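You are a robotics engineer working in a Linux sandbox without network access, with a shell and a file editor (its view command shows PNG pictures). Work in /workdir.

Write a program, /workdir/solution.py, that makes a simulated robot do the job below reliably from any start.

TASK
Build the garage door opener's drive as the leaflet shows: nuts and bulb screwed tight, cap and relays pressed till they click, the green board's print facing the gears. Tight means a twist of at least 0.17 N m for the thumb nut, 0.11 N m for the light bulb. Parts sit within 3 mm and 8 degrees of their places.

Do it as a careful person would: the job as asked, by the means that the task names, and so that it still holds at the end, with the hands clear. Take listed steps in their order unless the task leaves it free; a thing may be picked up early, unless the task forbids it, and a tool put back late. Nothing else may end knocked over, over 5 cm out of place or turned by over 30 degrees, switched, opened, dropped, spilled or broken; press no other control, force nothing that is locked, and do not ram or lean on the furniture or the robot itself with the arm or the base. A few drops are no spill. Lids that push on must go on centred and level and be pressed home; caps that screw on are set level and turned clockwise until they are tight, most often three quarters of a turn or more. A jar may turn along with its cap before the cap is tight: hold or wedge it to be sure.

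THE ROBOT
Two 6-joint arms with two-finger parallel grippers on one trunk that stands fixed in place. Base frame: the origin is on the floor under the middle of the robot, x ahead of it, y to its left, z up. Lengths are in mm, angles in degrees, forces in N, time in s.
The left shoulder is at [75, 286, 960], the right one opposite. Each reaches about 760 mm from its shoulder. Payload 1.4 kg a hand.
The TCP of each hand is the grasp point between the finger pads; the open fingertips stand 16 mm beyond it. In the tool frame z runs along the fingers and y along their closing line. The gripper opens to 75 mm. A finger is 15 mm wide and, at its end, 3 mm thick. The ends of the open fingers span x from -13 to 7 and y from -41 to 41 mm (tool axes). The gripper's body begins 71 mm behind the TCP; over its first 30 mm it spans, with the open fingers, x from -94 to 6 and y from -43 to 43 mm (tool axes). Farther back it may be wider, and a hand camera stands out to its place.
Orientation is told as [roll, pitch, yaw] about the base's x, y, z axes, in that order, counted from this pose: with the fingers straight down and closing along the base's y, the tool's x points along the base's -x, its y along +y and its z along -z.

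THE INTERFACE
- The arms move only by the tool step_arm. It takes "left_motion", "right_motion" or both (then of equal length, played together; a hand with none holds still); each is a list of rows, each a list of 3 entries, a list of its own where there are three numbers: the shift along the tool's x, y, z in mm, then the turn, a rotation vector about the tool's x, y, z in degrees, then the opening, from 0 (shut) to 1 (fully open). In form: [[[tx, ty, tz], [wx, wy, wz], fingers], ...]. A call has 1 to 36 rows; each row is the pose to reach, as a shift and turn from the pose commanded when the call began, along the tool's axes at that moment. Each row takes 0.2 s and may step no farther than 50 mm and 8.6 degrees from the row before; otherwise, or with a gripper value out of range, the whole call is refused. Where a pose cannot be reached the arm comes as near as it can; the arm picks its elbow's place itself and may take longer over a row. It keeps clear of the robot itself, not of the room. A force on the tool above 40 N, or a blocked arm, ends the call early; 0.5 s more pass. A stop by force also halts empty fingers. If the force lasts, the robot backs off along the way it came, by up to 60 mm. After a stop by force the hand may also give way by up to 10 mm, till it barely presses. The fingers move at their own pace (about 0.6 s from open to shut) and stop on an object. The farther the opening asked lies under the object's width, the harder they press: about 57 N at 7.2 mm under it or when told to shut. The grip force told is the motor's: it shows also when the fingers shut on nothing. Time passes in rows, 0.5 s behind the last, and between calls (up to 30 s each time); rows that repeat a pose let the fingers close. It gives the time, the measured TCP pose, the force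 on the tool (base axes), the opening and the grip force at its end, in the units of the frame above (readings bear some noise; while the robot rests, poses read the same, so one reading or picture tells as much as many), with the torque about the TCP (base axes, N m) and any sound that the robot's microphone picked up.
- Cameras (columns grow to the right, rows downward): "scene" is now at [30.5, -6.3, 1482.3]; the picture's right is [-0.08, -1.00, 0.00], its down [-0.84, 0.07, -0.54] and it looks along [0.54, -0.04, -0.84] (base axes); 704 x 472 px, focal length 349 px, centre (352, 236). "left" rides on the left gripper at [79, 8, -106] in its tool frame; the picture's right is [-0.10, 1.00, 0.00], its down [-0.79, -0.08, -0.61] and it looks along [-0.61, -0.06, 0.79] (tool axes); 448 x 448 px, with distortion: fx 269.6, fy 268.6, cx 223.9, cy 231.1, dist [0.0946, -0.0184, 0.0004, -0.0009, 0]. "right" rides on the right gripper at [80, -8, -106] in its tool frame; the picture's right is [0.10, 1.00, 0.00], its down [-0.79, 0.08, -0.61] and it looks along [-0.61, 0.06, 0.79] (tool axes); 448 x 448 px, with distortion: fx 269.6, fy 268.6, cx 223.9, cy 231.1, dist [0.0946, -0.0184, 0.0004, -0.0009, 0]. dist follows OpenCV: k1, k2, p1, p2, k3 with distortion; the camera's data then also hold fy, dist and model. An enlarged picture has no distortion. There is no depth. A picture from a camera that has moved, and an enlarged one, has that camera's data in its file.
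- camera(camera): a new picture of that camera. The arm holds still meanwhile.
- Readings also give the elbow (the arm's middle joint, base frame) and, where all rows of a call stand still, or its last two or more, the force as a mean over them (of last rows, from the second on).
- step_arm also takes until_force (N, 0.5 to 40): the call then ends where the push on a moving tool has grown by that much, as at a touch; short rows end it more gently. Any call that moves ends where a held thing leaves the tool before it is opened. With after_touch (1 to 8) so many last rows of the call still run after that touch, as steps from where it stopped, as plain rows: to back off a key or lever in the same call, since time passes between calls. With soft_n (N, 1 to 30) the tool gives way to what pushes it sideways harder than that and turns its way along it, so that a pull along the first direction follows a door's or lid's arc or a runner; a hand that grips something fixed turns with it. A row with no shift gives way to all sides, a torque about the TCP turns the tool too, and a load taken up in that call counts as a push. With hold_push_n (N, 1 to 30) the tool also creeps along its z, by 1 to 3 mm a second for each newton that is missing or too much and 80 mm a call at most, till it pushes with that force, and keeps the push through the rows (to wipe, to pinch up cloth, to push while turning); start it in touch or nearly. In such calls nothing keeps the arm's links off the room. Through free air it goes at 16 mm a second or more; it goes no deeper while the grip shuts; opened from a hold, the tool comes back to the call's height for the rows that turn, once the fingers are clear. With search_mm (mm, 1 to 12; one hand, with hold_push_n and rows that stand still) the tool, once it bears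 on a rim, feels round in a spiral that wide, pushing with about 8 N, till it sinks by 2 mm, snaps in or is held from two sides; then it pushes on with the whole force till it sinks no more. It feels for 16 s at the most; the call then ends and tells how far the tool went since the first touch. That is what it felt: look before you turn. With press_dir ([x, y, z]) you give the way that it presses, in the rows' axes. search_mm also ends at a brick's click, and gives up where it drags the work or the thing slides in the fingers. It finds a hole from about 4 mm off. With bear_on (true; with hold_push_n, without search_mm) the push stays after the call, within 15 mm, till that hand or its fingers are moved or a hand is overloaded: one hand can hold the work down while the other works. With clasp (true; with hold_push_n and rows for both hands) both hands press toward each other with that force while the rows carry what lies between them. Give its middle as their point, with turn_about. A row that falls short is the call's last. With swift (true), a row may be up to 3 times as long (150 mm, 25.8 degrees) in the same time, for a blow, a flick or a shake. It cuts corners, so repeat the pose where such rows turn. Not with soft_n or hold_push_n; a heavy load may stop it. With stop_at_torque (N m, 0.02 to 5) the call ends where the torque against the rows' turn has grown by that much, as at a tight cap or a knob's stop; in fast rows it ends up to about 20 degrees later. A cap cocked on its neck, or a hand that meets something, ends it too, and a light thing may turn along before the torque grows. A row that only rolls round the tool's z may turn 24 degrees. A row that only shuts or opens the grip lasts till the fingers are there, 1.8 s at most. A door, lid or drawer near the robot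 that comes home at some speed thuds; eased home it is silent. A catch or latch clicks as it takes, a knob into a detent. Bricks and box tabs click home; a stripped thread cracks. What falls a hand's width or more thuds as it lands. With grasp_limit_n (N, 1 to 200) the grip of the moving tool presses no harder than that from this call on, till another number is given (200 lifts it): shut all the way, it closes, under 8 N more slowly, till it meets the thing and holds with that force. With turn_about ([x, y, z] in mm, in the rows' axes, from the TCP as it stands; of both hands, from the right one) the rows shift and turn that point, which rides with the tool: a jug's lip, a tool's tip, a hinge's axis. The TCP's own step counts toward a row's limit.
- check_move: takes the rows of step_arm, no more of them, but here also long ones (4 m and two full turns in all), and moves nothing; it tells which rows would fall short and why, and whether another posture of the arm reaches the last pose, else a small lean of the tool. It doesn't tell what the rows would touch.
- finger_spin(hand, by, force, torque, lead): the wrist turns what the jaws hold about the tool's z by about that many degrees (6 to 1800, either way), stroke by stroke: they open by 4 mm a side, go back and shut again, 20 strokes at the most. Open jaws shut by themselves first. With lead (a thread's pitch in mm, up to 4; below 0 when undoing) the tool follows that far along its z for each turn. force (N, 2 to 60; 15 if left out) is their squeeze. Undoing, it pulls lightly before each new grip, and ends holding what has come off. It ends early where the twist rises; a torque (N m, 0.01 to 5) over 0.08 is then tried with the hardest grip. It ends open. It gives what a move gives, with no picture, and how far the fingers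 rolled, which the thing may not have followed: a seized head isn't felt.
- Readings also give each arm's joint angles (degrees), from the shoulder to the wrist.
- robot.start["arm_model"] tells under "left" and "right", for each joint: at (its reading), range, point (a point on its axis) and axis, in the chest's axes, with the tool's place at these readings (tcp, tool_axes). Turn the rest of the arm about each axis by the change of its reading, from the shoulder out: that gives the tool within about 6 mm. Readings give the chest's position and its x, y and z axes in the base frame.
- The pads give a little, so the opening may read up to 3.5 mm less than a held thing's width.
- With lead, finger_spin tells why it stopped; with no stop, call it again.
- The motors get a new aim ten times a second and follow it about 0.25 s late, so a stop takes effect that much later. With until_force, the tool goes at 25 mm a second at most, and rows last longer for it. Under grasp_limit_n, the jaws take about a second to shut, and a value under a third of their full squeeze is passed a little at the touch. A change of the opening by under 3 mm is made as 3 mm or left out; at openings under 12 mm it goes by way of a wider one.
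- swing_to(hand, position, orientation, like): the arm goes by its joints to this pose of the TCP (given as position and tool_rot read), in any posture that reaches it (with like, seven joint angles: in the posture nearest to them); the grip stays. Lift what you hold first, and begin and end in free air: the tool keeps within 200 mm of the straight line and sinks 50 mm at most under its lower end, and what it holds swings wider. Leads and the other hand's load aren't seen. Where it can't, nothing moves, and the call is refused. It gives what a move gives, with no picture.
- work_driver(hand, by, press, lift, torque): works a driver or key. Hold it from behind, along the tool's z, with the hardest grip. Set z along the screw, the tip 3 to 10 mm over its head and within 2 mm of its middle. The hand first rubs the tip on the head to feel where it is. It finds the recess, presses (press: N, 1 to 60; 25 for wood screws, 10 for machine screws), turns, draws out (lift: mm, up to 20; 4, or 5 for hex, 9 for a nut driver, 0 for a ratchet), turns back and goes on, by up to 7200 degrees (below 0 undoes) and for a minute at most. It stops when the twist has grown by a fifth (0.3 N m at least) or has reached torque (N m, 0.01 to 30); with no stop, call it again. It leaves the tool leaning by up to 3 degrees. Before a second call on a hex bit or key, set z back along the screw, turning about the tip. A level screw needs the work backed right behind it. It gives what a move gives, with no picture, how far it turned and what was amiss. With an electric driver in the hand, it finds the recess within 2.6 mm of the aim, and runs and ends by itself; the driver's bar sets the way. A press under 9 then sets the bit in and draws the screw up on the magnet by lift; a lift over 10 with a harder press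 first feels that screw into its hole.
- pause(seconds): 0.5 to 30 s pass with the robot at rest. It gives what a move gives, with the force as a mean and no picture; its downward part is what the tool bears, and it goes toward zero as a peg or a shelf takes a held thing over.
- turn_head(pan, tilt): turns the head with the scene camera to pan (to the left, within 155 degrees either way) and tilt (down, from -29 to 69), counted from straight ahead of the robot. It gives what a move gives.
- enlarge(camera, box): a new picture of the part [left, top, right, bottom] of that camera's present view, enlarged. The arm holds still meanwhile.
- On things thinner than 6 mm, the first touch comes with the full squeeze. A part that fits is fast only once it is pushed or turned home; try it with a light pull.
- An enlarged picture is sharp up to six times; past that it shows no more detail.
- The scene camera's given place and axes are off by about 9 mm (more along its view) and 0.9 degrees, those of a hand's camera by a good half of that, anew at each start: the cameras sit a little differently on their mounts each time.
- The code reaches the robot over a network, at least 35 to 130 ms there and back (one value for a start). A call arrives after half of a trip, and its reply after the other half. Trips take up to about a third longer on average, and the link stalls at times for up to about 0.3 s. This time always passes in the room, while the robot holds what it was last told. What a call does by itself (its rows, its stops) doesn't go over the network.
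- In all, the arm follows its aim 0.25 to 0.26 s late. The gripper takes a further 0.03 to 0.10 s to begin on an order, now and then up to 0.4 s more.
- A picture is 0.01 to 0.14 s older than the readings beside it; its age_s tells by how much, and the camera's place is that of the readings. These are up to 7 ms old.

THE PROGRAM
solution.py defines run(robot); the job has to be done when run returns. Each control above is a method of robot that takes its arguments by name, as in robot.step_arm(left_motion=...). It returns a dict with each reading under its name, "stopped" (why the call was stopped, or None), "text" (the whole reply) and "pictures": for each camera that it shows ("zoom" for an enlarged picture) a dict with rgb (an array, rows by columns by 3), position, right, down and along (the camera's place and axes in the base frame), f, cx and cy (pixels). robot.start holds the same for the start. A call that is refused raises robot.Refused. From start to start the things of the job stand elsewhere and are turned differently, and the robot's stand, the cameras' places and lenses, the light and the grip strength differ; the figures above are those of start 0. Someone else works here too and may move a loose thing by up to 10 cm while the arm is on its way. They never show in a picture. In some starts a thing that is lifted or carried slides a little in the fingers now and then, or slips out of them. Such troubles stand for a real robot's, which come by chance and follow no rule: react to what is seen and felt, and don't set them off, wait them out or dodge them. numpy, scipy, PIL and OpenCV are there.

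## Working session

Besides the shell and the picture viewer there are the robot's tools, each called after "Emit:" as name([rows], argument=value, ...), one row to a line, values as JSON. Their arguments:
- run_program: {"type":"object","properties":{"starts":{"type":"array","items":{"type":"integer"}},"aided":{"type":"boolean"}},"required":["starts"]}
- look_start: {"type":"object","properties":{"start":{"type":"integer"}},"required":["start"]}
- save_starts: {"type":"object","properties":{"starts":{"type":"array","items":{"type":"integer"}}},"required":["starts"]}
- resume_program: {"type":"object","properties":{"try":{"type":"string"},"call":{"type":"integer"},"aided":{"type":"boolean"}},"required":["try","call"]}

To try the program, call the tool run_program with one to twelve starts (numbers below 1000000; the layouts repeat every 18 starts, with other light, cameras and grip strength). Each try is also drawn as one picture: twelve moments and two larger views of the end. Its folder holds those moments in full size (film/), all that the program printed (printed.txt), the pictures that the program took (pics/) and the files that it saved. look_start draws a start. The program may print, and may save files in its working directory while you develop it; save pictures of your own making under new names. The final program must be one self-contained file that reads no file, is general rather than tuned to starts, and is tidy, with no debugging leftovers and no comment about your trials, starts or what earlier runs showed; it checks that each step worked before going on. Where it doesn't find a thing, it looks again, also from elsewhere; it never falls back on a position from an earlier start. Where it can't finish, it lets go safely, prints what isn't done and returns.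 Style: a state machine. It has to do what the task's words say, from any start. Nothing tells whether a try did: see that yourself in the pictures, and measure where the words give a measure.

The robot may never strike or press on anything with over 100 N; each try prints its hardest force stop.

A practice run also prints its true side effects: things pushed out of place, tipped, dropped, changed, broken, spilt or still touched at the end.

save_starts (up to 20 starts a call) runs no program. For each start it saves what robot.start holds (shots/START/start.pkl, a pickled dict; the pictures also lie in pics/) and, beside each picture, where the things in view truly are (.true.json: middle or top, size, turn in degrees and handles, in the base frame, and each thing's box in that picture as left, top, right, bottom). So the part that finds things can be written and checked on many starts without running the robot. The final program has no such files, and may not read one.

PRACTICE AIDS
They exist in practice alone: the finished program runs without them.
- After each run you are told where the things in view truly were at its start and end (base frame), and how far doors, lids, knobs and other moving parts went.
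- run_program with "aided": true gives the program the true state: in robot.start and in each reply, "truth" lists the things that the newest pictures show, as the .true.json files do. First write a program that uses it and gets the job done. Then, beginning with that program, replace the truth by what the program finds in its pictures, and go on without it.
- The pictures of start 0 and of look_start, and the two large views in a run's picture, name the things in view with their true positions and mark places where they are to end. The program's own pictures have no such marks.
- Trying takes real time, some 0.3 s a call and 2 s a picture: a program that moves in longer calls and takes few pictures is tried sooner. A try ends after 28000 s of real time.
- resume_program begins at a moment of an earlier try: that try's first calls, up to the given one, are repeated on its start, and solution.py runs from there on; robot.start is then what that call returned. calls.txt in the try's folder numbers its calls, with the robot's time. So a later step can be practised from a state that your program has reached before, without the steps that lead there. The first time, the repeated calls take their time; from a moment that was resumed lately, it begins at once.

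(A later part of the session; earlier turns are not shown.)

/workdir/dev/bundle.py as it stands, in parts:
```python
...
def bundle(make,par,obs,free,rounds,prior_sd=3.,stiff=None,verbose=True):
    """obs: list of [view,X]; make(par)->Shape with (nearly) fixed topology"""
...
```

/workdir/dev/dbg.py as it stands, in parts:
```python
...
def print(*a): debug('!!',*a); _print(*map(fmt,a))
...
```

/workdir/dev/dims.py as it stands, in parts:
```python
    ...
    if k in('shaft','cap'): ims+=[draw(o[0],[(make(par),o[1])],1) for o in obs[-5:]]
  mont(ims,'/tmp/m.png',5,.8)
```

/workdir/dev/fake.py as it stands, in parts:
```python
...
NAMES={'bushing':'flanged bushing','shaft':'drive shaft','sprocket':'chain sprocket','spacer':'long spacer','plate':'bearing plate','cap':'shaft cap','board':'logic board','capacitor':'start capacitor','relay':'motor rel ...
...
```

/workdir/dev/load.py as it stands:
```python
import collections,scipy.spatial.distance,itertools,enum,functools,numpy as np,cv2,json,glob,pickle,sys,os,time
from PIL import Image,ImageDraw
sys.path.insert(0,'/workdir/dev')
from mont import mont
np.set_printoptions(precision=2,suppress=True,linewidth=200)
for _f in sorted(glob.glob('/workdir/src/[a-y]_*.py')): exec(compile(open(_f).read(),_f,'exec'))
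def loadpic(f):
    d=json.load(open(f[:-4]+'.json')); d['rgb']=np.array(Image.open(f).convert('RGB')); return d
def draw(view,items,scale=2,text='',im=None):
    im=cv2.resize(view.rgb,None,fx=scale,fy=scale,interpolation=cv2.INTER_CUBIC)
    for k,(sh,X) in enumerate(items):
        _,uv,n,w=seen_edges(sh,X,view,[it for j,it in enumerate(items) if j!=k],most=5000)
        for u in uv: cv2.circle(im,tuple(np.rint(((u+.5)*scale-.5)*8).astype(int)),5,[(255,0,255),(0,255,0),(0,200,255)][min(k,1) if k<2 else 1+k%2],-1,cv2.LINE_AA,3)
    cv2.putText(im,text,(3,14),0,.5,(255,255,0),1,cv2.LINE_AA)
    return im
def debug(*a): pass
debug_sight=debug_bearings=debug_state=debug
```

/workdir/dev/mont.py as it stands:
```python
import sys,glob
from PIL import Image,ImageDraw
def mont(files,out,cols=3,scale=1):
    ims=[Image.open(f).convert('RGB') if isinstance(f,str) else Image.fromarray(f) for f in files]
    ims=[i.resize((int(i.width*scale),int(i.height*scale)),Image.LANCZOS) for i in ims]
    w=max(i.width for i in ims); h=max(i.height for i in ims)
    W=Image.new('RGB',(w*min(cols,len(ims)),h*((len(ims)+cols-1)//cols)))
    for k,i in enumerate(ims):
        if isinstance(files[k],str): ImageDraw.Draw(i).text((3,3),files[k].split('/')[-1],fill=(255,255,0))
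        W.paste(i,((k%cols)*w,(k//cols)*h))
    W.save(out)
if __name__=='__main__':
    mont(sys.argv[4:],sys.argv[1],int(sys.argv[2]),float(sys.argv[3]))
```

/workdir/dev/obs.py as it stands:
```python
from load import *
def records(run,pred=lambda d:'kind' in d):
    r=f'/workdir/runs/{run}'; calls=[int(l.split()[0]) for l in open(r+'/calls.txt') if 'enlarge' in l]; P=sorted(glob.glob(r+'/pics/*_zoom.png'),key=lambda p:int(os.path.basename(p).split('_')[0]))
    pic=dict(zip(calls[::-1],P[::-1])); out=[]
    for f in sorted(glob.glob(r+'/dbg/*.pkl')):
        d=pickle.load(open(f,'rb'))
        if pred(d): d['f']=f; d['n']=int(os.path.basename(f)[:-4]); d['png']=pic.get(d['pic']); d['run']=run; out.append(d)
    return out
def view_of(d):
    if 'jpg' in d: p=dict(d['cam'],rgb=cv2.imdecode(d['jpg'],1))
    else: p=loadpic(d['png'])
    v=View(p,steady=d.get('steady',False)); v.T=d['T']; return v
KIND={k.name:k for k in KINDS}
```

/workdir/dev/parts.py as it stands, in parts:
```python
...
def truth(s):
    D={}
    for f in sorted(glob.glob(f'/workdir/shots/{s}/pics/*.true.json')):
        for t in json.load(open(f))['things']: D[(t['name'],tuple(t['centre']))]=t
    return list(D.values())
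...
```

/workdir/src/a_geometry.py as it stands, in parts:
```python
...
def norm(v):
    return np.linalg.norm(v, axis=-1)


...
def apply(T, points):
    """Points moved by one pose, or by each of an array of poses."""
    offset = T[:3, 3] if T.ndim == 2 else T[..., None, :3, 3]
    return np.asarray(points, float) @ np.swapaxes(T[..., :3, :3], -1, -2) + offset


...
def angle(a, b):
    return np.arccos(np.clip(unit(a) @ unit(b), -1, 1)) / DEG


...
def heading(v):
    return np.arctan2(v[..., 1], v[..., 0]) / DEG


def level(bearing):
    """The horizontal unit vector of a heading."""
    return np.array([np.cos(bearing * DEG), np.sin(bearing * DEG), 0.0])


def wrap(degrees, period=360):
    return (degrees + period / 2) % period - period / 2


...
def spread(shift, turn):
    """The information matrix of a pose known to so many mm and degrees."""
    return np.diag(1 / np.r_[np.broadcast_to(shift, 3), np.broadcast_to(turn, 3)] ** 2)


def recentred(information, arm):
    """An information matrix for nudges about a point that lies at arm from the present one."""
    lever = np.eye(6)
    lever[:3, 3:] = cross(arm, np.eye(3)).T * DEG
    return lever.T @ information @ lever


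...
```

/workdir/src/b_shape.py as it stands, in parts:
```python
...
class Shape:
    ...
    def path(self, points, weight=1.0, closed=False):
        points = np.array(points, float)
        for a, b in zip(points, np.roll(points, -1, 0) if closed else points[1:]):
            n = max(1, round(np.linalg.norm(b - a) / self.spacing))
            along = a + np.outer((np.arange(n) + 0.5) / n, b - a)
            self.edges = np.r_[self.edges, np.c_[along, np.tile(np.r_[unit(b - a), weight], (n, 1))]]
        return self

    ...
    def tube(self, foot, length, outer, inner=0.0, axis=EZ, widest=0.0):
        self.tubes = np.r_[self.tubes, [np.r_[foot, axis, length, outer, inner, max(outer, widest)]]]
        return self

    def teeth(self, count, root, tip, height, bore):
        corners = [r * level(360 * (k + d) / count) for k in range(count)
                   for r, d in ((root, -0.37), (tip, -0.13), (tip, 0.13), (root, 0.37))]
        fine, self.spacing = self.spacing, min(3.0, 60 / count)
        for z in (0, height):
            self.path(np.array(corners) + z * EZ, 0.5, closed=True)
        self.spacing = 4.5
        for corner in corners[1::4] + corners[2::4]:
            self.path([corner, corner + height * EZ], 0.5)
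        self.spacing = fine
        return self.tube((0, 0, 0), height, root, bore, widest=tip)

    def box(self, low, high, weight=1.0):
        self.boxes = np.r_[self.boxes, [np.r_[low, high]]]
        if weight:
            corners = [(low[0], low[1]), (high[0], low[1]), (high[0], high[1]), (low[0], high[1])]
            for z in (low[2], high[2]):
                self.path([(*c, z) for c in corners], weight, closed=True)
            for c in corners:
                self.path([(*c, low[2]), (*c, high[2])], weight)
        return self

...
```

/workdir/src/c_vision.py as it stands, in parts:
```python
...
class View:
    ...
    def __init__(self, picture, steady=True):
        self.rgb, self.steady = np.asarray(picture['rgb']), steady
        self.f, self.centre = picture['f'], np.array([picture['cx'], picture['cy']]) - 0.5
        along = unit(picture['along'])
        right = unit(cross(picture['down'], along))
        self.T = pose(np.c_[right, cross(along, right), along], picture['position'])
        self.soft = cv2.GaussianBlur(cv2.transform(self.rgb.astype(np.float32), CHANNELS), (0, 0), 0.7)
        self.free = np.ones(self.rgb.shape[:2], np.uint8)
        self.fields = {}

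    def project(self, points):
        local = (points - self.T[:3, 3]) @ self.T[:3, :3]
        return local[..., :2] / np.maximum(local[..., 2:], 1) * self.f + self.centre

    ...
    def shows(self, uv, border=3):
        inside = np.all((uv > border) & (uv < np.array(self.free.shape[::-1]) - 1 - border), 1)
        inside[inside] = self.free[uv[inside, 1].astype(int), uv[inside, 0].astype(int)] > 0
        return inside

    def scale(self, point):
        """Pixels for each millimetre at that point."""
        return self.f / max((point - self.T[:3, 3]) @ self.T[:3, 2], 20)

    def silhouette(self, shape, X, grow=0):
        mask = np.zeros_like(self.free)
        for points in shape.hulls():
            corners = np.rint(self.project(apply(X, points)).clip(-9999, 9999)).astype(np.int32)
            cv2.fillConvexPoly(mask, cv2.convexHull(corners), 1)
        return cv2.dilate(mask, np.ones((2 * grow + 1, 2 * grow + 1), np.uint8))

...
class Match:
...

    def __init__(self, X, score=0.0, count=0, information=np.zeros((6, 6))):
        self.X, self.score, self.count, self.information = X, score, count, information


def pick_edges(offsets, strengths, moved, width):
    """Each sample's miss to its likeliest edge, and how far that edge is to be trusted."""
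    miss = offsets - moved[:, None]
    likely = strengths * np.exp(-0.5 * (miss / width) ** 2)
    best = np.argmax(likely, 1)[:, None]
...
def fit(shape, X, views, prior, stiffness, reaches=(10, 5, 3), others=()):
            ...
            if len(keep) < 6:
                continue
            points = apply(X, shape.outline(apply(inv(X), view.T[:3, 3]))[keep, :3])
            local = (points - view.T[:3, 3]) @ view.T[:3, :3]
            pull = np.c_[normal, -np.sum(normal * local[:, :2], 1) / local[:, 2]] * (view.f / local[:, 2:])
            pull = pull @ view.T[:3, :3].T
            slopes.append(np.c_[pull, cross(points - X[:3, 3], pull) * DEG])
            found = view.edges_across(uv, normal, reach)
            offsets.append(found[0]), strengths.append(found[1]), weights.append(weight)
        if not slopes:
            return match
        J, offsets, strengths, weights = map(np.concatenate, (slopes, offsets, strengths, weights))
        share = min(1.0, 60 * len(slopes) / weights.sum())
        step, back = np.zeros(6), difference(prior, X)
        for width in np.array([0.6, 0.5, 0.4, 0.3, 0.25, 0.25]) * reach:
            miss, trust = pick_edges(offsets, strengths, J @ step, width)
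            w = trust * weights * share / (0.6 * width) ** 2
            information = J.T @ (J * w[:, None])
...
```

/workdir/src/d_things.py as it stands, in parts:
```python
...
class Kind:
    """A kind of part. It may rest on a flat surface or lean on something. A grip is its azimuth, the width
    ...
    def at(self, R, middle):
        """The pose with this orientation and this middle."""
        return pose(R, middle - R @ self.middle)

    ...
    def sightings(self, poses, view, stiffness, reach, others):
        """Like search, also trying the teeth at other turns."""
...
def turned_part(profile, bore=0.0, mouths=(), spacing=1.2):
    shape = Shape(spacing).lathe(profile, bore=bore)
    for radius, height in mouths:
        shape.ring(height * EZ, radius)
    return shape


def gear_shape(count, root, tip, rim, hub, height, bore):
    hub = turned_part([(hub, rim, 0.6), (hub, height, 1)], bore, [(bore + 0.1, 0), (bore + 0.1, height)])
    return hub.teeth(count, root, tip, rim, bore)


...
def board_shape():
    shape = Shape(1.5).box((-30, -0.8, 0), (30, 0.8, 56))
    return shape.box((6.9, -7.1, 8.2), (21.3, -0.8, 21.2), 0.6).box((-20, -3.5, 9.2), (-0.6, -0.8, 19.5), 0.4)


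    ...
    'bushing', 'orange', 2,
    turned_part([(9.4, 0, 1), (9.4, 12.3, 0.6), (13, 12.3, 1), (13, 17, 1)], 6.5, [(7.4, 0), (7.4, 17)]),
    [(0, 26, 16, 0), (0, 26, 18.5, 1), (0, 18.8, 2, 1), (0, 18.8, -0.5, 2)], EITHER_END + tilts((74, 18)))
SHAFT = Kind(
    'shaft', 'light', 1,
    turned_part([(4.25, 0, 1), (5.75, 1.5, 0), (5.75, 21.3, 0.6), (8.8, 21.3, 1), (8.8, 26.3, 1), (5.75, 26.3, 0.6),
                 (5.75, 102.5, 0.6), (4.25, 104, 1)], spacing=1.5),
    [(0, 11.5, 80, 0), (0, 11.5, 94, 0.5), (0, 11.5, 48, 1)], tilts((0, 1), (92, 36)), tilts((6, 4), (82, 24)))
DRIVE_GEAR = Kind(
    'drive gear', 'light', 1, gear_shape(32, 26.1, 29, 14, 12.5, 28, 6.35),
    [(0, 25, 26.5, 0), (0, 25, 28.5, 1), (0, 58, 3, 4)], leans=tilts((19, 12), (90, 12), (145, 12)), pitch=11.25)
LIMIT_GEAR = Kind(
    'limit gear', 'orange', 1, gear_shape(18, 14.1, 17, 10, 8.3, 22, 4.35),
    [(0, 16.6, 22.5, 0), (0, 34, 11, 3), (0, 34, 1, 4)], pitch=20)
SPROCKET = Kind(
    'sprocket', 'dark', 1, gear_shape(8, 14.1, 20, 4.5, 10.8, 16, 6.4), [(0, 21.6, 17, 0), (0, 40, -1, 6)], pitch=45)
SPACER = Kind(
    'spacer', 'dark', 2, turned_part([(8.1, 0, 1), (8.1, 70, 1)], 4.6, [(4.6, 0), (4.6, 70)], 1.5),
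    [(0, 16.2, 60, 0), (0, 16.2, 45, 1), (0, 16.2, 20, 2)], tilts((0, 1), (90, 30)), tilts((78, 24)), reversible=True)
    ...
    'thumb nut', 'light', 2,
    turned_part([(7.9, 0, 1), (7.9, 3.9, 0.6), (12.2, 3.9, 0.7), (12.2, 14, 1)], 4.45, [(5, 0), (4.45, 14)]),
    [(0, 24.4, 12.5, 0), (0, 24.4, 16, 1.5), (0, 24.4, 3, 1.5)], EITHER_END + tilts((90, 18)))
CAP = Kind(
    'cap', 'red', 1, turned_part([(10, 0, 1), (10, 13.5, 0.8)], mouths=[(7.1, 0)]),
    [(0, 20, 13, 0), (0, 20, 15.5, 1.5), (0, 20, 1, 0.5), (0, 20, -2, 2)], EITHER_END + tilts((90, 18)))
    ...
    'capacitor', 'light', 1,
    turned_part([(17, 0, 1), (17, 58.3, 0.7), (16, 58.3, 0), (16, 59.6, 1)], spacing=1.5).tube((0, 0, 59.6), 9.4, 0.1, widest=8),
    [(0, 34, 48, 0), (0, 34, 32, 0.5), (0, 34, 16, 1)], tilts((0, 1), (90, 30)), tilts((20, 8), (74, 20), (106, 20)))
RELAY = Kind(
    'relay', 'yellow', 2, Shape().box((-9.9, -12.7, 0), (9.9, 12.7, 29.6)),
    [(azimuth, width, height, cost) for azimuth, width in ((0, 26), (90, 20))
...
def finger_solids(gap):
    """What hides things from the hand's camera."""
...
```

```bash
cd /workdir/dev; cat > a_.py <<'E'
from obs import *
R=pickle.load(open('/tmp/R011.pkl','rb'))
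def stat(v,X,half=(6.5,9)):
    t=np.log(v.rgb.astype(np.float32)+8); out=[]
    for ax in(0,1):
        for sg in(-1,1):
            best=0
            for sk in(-.06,-.03,0,.03,.06):
                a,b=np.meshgrid(np.arange(-2,2.01,.1),np.arange(-half[1-ax]+2,half[1-ax]-2,.1)); P=np.zeros(a.shape+(3,)); P[...,ax]=sg*(half[ax]+a+sk*b); P[...,1-ax]=b; P[...,2]=29.8
                uv=v.project(apply(X,P)).astype(np.float32); pr=cv2.remap(t,uv[...,0],uv[...,1],cv2.INTER_LINEAR).mean(0)
                pr=np.c_[(pr[:,0]+pr[:,1])/2,2*(pr[:,0]-pr[:,1])]; d=pr[3:-3]-(pr[:-6]+pr[6:])/2
                best=max(best,norm(d)[4:-4].max())
            out.append(best)
    return np.sort(out)*100
lab='t9:35 10:29 10:30 11:33 11:34 13:27 13:34 14:35 14:36 15:37 15:38'.split()
for d in [d for d in R if d['kind']=='relay' and d['score']>.5]:
    v=view_of(d); X=d['X']; e=apply(inv(X),v.T[:3,3])
    if e[2]<15: X=X@RELAY.flip; e=apply(inv(X),v.T[:3,3])
    a=90-angle(e-29.6*EZ,EZ); n=f"{d['run'][-2:]}:{d['n']}"
    if a>18: print(n in lab,n,f"{a:.0f}",stat(v,X),round(v.scale(X[:3,3]),1))
E
python a_.py | sort
```

```text
False 10:33 24 [0.72 0.84 1.08 1.72] 8.4
False 11:27 26 [0.26 0.45 0.67 5.29] 8.2
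False 14:29 35 [0.72 0.75 2.28 5.55] 8.5
False 15:35 37 [0.39 0.47 0.76 9.48] 8.0
False 16:31 27 [0.66 0.87 1.35 2.49] 7.7
False 16:35 31 [0.85 1.1  1.96 2.5 ] 8.1
False 16:36 50 [ 1.1   1.32  1.63 23.71] 6.7
False t9:28 63 [0.76 0.78 0.96 1.15] 6.6
True 10:29 39 [ 3.04  7.08 13.52 25.37] 8.1
True 10:30 28 [ 2.28  5.79 15.78 28.74] 6.7
True 11:33 33 [ 1.77  6.52  7.09 19.65] 7.2
True 11:34 53 [ 5.23  7.4  15.87 29.72] 6.6
True 13:27 20 [ 3.7   5.79 15.98 18.33] 8.5
True 13:34 20 [ 3.63  5.71 13.02 15.31] 6.9
True 14:35 33 [ 3.57 12.01 15.24 16.69] 8.3
True 14:36 43 [ 4.92  8.74 22.03 50.79] 6.7
True 15:37 35 [ 3.04  5.42 11.36 19.51] 8.1
True 15:38 47 [ 5.33  5.38 14.48 32.48] 6.7
True t9:35 44 [ 1.61  7.18  9.52 15.46] 8.4
```

```bash
cd /workdir/dev; cat > a_.py <<'E'
from load import *
ims=[]
for s in range(18):
    f=sorted(glob.glob(f'/workdir/runs/{"008" if s<9 else "011"}_start{s}/pics/*scene.png'))[1]
    im=np.array(Image.open(f).convert('RGB'))[130:320,60:644].copy(); cv2.putText(im,str(s),(3,14),0,.5,(255,255,0),1); ims.append(im)
mont(ims,'/tmp/m.png',3,1)
E
python a_.py
```

```text
(no output)
```

View /tmp/m.png

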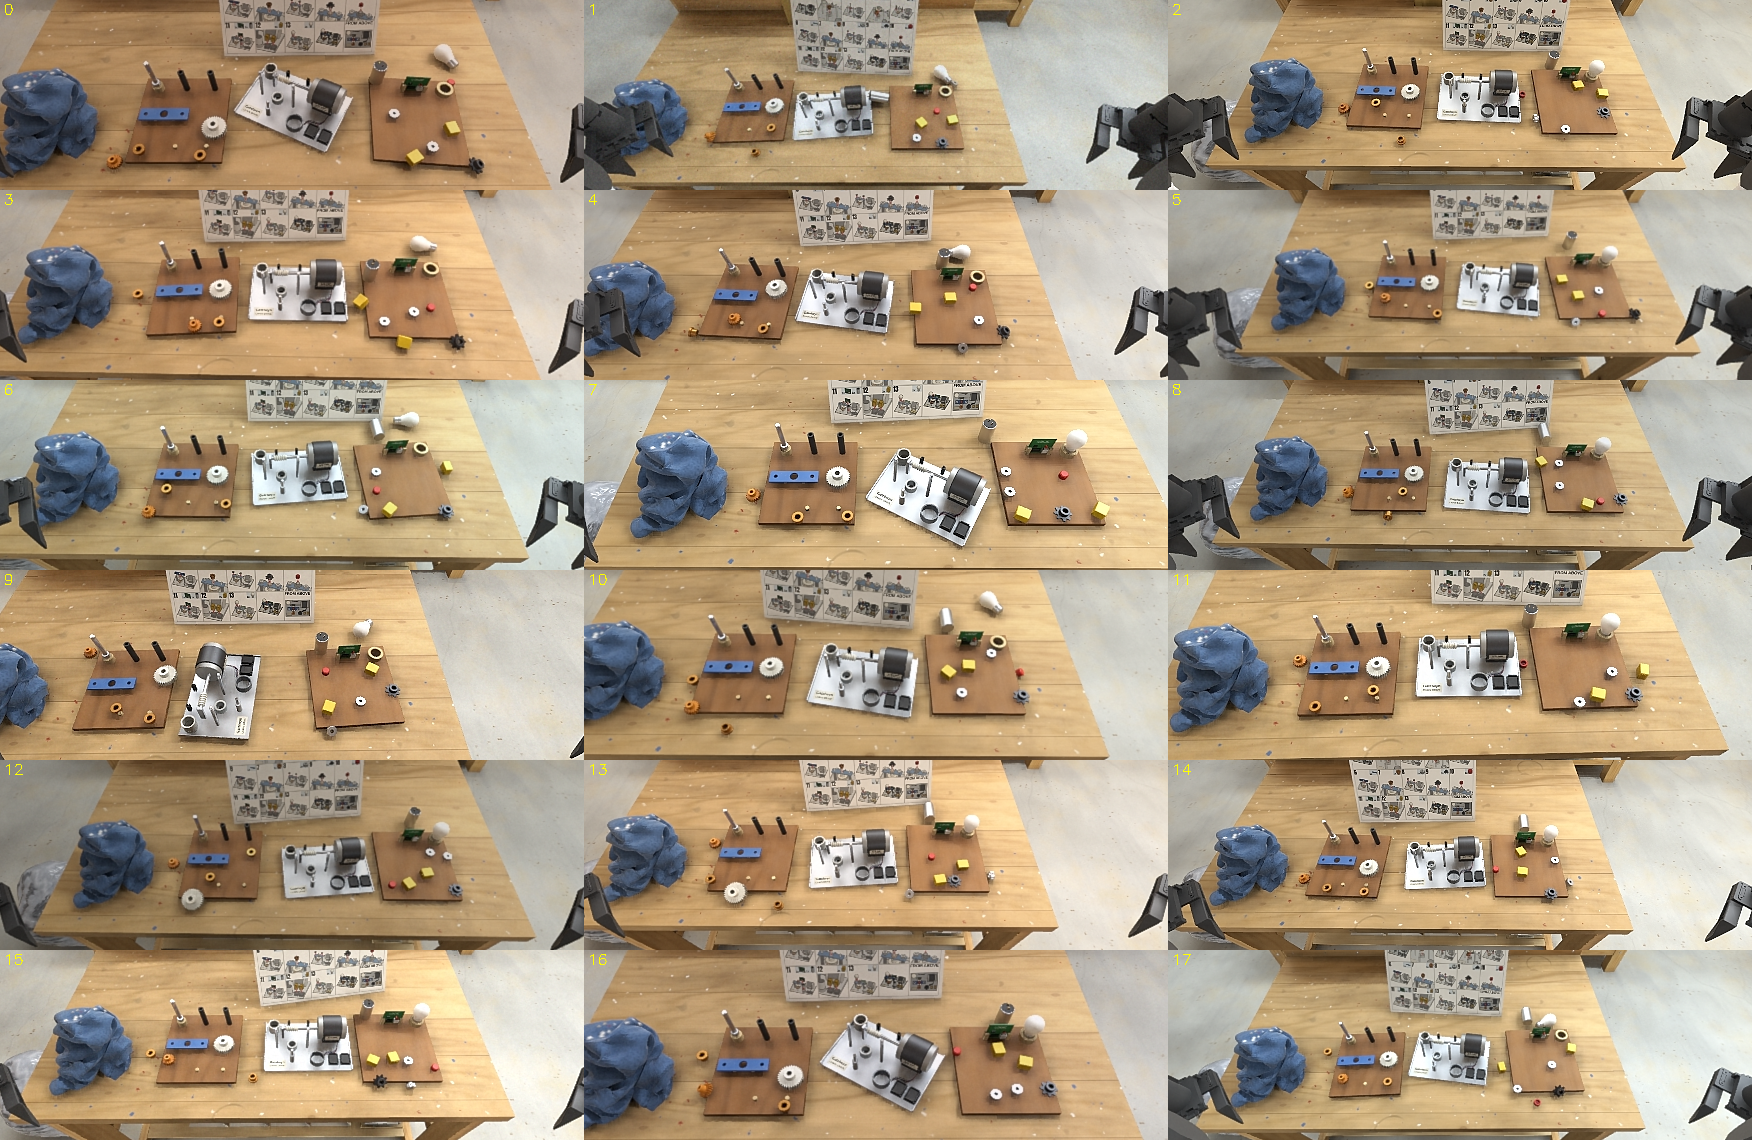

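```bash
cd /workdir; df -h . | tail -1; du -sh runs; python - <<'E'
import re
def sub(f,a,b,n=1):
    s=open(f).read(); assert s.count(a)>=1,(f,a); open(f,'w').write(s.replace(a,b) if n==0 else s.replace(a,b,n))
c='src/c_vision.py'
sub(c,"""        self.fields = {}

    def project""","""        self.glare = cv2.erode(np.uint8(self.rgb.min(2) > 244), np.ones((5, 5), np.uint8))
        self.fields = {}

    def project""")
sub(c,"""    def silhouette(self""","""    def sample(self, image, points):
        \"\"\"An image of this view's size, read where a grid of points shows.\"\"\"
        uv = self.project(points).astype(np.float32)
        return cv2.remap(image, uv[..., 0], uv[..., 1], cv2.INTER_LINEAR)

    def pixels(self):
        return np.dstack(np.indices(self.free.shape)[::-1])

    def silhouette(self""")
sub(c,"""    def __init__(self, X, score=0.0, count=0, information=np.zeros((6, 6))):
        self.X, self.score, self.count, self.information = X, score, count, information
""","""    def __init__(self, X, score=0.0, count=0, information=np.zeros((6, 6))):
        self.X, self.score, self.count, self.information = X, score, count, information

    @property
    def evidence(self):
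        \"\"\"Of two poses of one shape in one view, the likelier explains more edges.\"\"\"
        return (self.score - 0.25) * self.count ** 0.5
""")
sub(c,"""            offsets.append(found[0]), strengths.append(found[1]), weights.append(weight)
""","""            dazzled = view.glare[uv[:, 1].astype(int), uv[:, 0].astype(int)]
            offsets.append(found[0]), strengths.append(found[1]), weights.append(weight * (1 - 0.85 * dazzled))
""")
s=open(c).read(); s+='''

def line_contrast(view, middle, along, across):
    """How sharply a thin line or step shows within a millimetre of this stretch."""
    image, best = np.log(view.rgb.astype(np.float32) + 8), 0.0
    a, b = (grid[..., None] for grid in np.meshgrid(np.arange(-2, 2.01, 0.1), np.linspace(-1, 1, 100)))
    for skew in np.linspace(-0.06, 0.06, 5) * norm(along):
        red, green, _ = view.sample(image, middle + b * along + (a + skew * b) * across).mean(0).T
        profile = np.c_[(red + green) / 2, 2 * (red - green)]
        best = max(best, norm(profile[7:-7] - (profile[4:-10] + profile[10:-4]) / 2).max())
    return best
'''; open(c,'w').write(s)
d='src/d_things.py'
sub(d,"""    return shape.box((6.9, -7.1, 8.2), (21.3, -0.8, 21.2), 0.6).box((-20, -3.5, 9.2), (-0.6, -0.8, 19.5), 0.4)""",
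"""    shape.box((7, -7.6, 7.5), (21, -0.8, 21.2), 0.8).box((-19, -3.5, 9), (3, -0.8, 19), 0.4)
    shape.box((-19, -2.5, 24.7), (-9, -0.8, 31.6), 0.4).tube((12.8, -0.8, 28.6), 4, 3.6, 0, -EY)
    shape.path([(-14.4, -0.9, 49.4), (-14.4, -0.9, 42.5), (-9.4, -0.9, 42.5)])
    return shape.path([(6.3, -0.9, 49.4), (6.3, -0.9, 42.5)])""")
sub(d,"turned_part([(9.4, 0, 1), (9.4, 12.3, 0.6), (13, 12.3, 1), (13, 17, 1)], 6.5, [(7.4, 0), (7.4, 17)])",
"""turned_part([(9, 0, 1), (9.5, 0.5, 0.5), (9.5, 12.5, 0.6), (13, 12.5, 1), (13, 16.6, 0.5), (12.5, 17.1, 1)], 6.5,
                [(7.15, 0), (7.35, 17.1)])""")
sub(d,"(0, 18.8, 2, 1), (0, 18.8, -0.5, 2)","(0, 19, 2, 1), (0, 19, -0.5, 2)")
sub(d,"""turned_part([(4.25, 0, 1), (5.75, 1.5, 0), (5.75, 21.3, 0.6), (8.8, 21.3, 1), (8.8, 26.3, 1), (5.75, 26.3, 0.6),
                 (5.75, 102.5, 0.6), (4.25, 104, 1)], spacing=1.5),
    [(0, 11.5, 80, 0), (0, 11.5, 94, 0.5), (0, 11.5, 48, 1)]""","""turned_part([(4.9, 0, 1.5), (6, 1.1, 0.5), (6, 20.4, 0.5), (9, 20.4, 1), (9, 30.4, 1), (6, 30.4, 1), (6, 102.5, 1),
                 (4.45, 104, 1.5)], spacing=1.5),
    [(0, 12, 80, 0), (0, 12, 94, 0.5), (0, 12, 48, 1)]""")
sub(d,"gear_shape(32, 26.1, 29, 14, 12.5, 28, 6.35)","gear_shape(32, 26.1, 29, 14.1, 12.5, 28.1, 6.4)")
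sub(d,"gear_shape(18, 14.1, 17, 10, 8.3, 22, 4.35)","gear_shape(18, 14.1, 17, 10, 8.5, 21.8, 4.25)")
sub(d,"[(0, 16.6, 22.5, 0)","[(0, 17, 22.5, 0)")
sub(d,"gear_shape(8, 14.1, 20, 4.5, 10.8, 16, 6.4)","gear_shape(8, 14.1, 20, 4.1, 10.8, 16, 6.55)")
sub(d,"turned_part([(8.1, 0, 1), (8.1, 70, 1)], 4.6, [(4.6, 0), (4.6, 70)], 1.5)","turned_part([(8.15, 0, 1), (8.15, 70, 1)], 4.4, [(4.4, 0), (4.4, 70)], 1.5)")
sub(d,"turned_part([(7.9, 0, 1), (7.9, 3.9, 0.6), (12.2, 3.9, 0.7), (12.2, 14, 1)], 4.45, [(5, 0), (4.45, 14)])","turned_part([(8, 0, 1), (8, 4.1, 0.6), (12.4, 4.1, 0.6), (12.4, 14, 0.8)], 4.3, [(5, 0), (4.55, 14)])")
sub(d,"turned_part([(10, 0, 1), (10, 13.5, 0.8)], mouths=[(7.1, 0)])","turned_part([(10, 0, 1), (10, 9, 0.5), (10, 11.5, 1), (8, 13.55, 1)], mouths=[(6.3, 0)])")
sub(d,"[(17, 0, 1), (17, 58.3, 0.7), (16, 58.3, 0), (16, 59.6, 1)], spacing=1.5).tube((0, 0, 59.6), 9.4,","[(17, 0, 1), (17, 57.7, 0.7), (15.7, 57.7, 0), (15.7, 59.1, 1)], spacing=1.5).tube((0, 0, 59.1), 9.9,")
sub(d,"Shape().box((-9.9, -12.7, 0), (9.9, 12.7, 29.6))","Shape().box((-9.75, -12.8, 0), (9.75, 12.8, 29.6))")
E
cd dev; cat > hyp.py <<'E'
from obs import *
from parts import truth
from fake import NAMES
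R=pickle.load(open('/tmp/R011.pkl','rb')); out=[]
for d in R:
    if d['kind'] not in sys.argv[1:] and len(sys.argv)>1: continue
    k=KIND[d['kind']]; v=view_of(d); mid=apply(d['X0'],k.middle); oth=[(finger_solids(d['gap']),d['tool'])]; reach=15*v.scale(mid)
    T=[t for t in truth(int(d['run'].split('start')[1])) if t['name']==NAMES.get(k.name,k.name)]; t=min(T,key=lambda t:norm(mid-t['centre']),default=None)
    if t is None or norm(mid-t['centre'])>40: continue
    ms=[]
    for g,(poses,tilt) in enumerate((([d['X0']],6),([k.at(R_,mid) for R_ in k.rests],.7),([k.at(R_,mid) for R_ in k.leans],8))):
        for m in k.sightings(poses,v,recentred(spread(6,(tilt,tilt,10)),d['X0'][:3,3]-mid),reach,oth): ms.append((g,m.score,m.count,angle(m.X[:3,2],EZ),heading(m.X[:3,0]),angle(m.X[:3,2],d['X0'][:3,2])))
    out.append((d['run'],d['n'],k.name,t['tilt'],t['yaw'],np.array(ms)))
pickle.dump(out,open('/tmp/hyp.pkl','wb'))
E
export OMP_NUM_THREADS=1; time python hyp.py; cat > a_.py <<'E'
from obs import *
out=pickle.load(open('/tmp/hyp.pkl','rb'))
for base,pw,pen in ((0,0,.05),(.25,.5,.05),(.25,.5,.0),(.25,.5,.1),(.25,1,.05),(.1,.5,.05),(.35,.5,.05),(.25,.25,.05)):
    bad=[]
    for run,n,k,tilt,yaw,m in out:
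        ev=(m[:,1]-base-pen*(m[:,0]!=1))*m[:,2]**pw; b=m[np.argmax(ev)]; t=b[3]; 
        e=abs(t-tilt)
        if k in('spacer','plate','relay'): e=min(e,abs(180-t-tilt))
        if k=='board': e=max(e,abs(wrap(b[4]-yaw)))
        if e>8 and b[1]>.4: bad.append(f'{run[-2:]}:{n} {k} {t:.0f}/{tilt} {b[1]:.2f}')
    print(base,pw,pen,len(out),len(bad),bad if (base,pw,pen) in((0,0,.05),(.25,.5,.05)) else '')
for k in KIND: print(k,np.percentile([m[:,1].max() for r,n,kk,_,_,m in out if kk==k] or [0],[0,10,50]))
E
python a_.py
```

```text
/dev/vda        252G  2.1G   80G   3% /
566M	runs
0 0 0.05 205 13 ['t9:37 board 1/1 0.50', 't9:38 board 1/1 0.64', '10:37 board 1/1 0.56', '10:38 board 1/1 0.65', '11:37 board 2/1 0.51', '11:38 board 2/1 0.57', '13:25 thumb nut 68/29 0.54', '13:40 board 1/1 0.65', '14:28 thumb nut 149/28 0.62', '14:40 board 1/1 0.61', '14:41 capacitor 23/90 0.45', '15:39 board 1/1 0.52', '16:40 board 0/1 0.53']
0.25 0.5 0.05 205 3 ['10:37 board 1/1 0.56', '13:25 thumb nut 68/29 0.54', '14:28 thumb nut 149/28 0.62']
0.25 0.5 0.0 205 6 
0.25 0.5 0.1 205 3 
0.25 1 0.05 205 3 
0.1 0.5 0.05 205 3 
0.35 0.5 0.05 205 9 
0.25 0.25 0.05 205 11 
plate [0.88 0.89 0.92]
board [0.5  0.51 0.57]
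relay [0.56 0.57 0.63]
cap [0.2  0.71 0.82]
limit gear [0.6  0.62 0.68]
bushing [0.72 0.73 0.81]
drive gear [0.4  0.46 0.6 ]
bulb [0. 0. 0.]
capacitor [0.45 0.51 0.63]
spacer [0.77 0.82 0.86]
sprocket [0.56 0.62 0.68]
shaft [0.44 0.6  0.75]
thumb nut [0.03 0.41 0.52]
real	2m46.929s
user	2m46.585s
sys	0m0.203s
```

```bash
cd /workdir; cat > dev/sub.py <<'E'
def sub(f,a,b):
    f='/workdir/src/'+f; s=open(f).read(); assert s.count(a)==1,(f,s.count(a),a); open(f,'w').write(s.replace(a,b))
def between(f,a,b,new):
    f='/workdir/src/'+f; s=open(f).read(); assert s.count(a)==1,(f,s.count(a),a); i=s.index(a); j=s.index(b,i) if b else len(s); open(f,'w').write(s[:i]+new+s[j:])
E
cd dev; python - <<'E'
from sub import *
between('b_shape.py',"    def teeth(","    def box(",'''    def teeth(self, count, root, tip, low, high, bore, pointed=False):
        tooth = ((root, -0.5), (tip, 0)) if pointed else ((root, -0.37), (tip, -0.13), (tip, 0.13), (root, 0.37))
        corners = np.array([r * level(360 * (k + d) / count) for k in range(count) for r, d in tooth])
        fine, self.spacing = self.spacing, 1.0 if pointed else min(3.0, 60 / count)
        for z in (low, high):
            self.path(corners + z * EZ, 0.5, closed=True)
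        self.spacing = 4.5
        for corner in corners[norm(corners) > (root + tip) / 2]:
            self.path([corner + low * EZ, corner + high * EZ], 0.5)
        self.spacing = fine
        return self.tube(low * EZ, high - low, root, bore, widest=tip)

''')
sub('d_things.py',"hub.teeth(count, root, tip, rim, bore)","hub.teeth(count, root, tip, 0, rim, bore)")
E
cat > a_.py <<'E'
from obs import *
from bundle import bundle
R=pickle.load(open('/tmp/R011.pkl','rb')); L=[d for d in R if d['kind']=='thumb nut' and d['score']>.5][:14]; V=[view_of(d) for d in L]
mk=lambda p,n: turned_part([(p['r'],0,1),(p['r'],p['z'],.6)],4.3,[(5,0),(p['b'],14)]).teeth(n,p['root'],p['tip'],p['z'],14,4.3,True)
par=dict(r=8,z=4.1,b=4.55,root=11.7,tip=12.6); best=None
for n in(18,20,22,24):
    k=Kind('n','light',1,mk(par,n),[],pitch=360/n); M=[k.sightings([d['X']],v,spread(2,3),8,[])[0] for d,v in zip(L,V)]; sc=np.mean([m.score for m in M]); print(n,sc)
    if best is None or sc>best[0]: best=sc,n,M
print(bundle(lambda p:mk(p,best[1]),par,[[v,m.X] for v,m in zip(V,best[2])],'r z b root tip'.split(),(5,4,4,3),verbose=False))
E
python a_.py
```

```text
18 0.5574972799476391
20 0.5490646373572117
22 0.5517756229448023
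24 0.6060989471803826
r=8.21, z=4.07, b=4.75, root=11.72, tip=12.79
[np.float64(0.6188311510944908), np.float64(0.6780717481497107), np.float64(0.6790723909625178), np.float64(0.649378818530649), np.float64(0.6833481228865074), np.float64(0.6018166497892118), np.float64(0.6120076677627704), np.float64(0.563096124318623), np.float64(0.6536147376319104), np.float64(0.6620439891990486), np.float64(0.5512454938178342), np.float64(0.6446403092485798)]
```

```bash
cd /workdir; wc -l src/* dev/*.py
```

```text
   138 src/a_geometry.py
   133 src/b_shape.py
   239 src/c_vision.py
   311 src/d_things.py
   115 src/e_arm.py
   307 src/f_world.py
   191 src/g_hand.py
   202 src/h_plan.py
   324 src/j_job.py
     9 dev/a_.py
    29 dev/bundle.py
    60 dev/chas.py
    63 dev/dbg.py
    27 dev/dims.py
    22 dev/ex.py
    35 dev/fake.py
    14 dev/hyp.py
    28 dev/kin0.py
    17 dev/load.py
    13 dev/mont.py
    13 dev/obs.py
   100 dev/parts.py
    20 dev/plans.py
     4 dev/prog.py
     4 dev/sub.py
    10 dev/t.py
  2428 total
```

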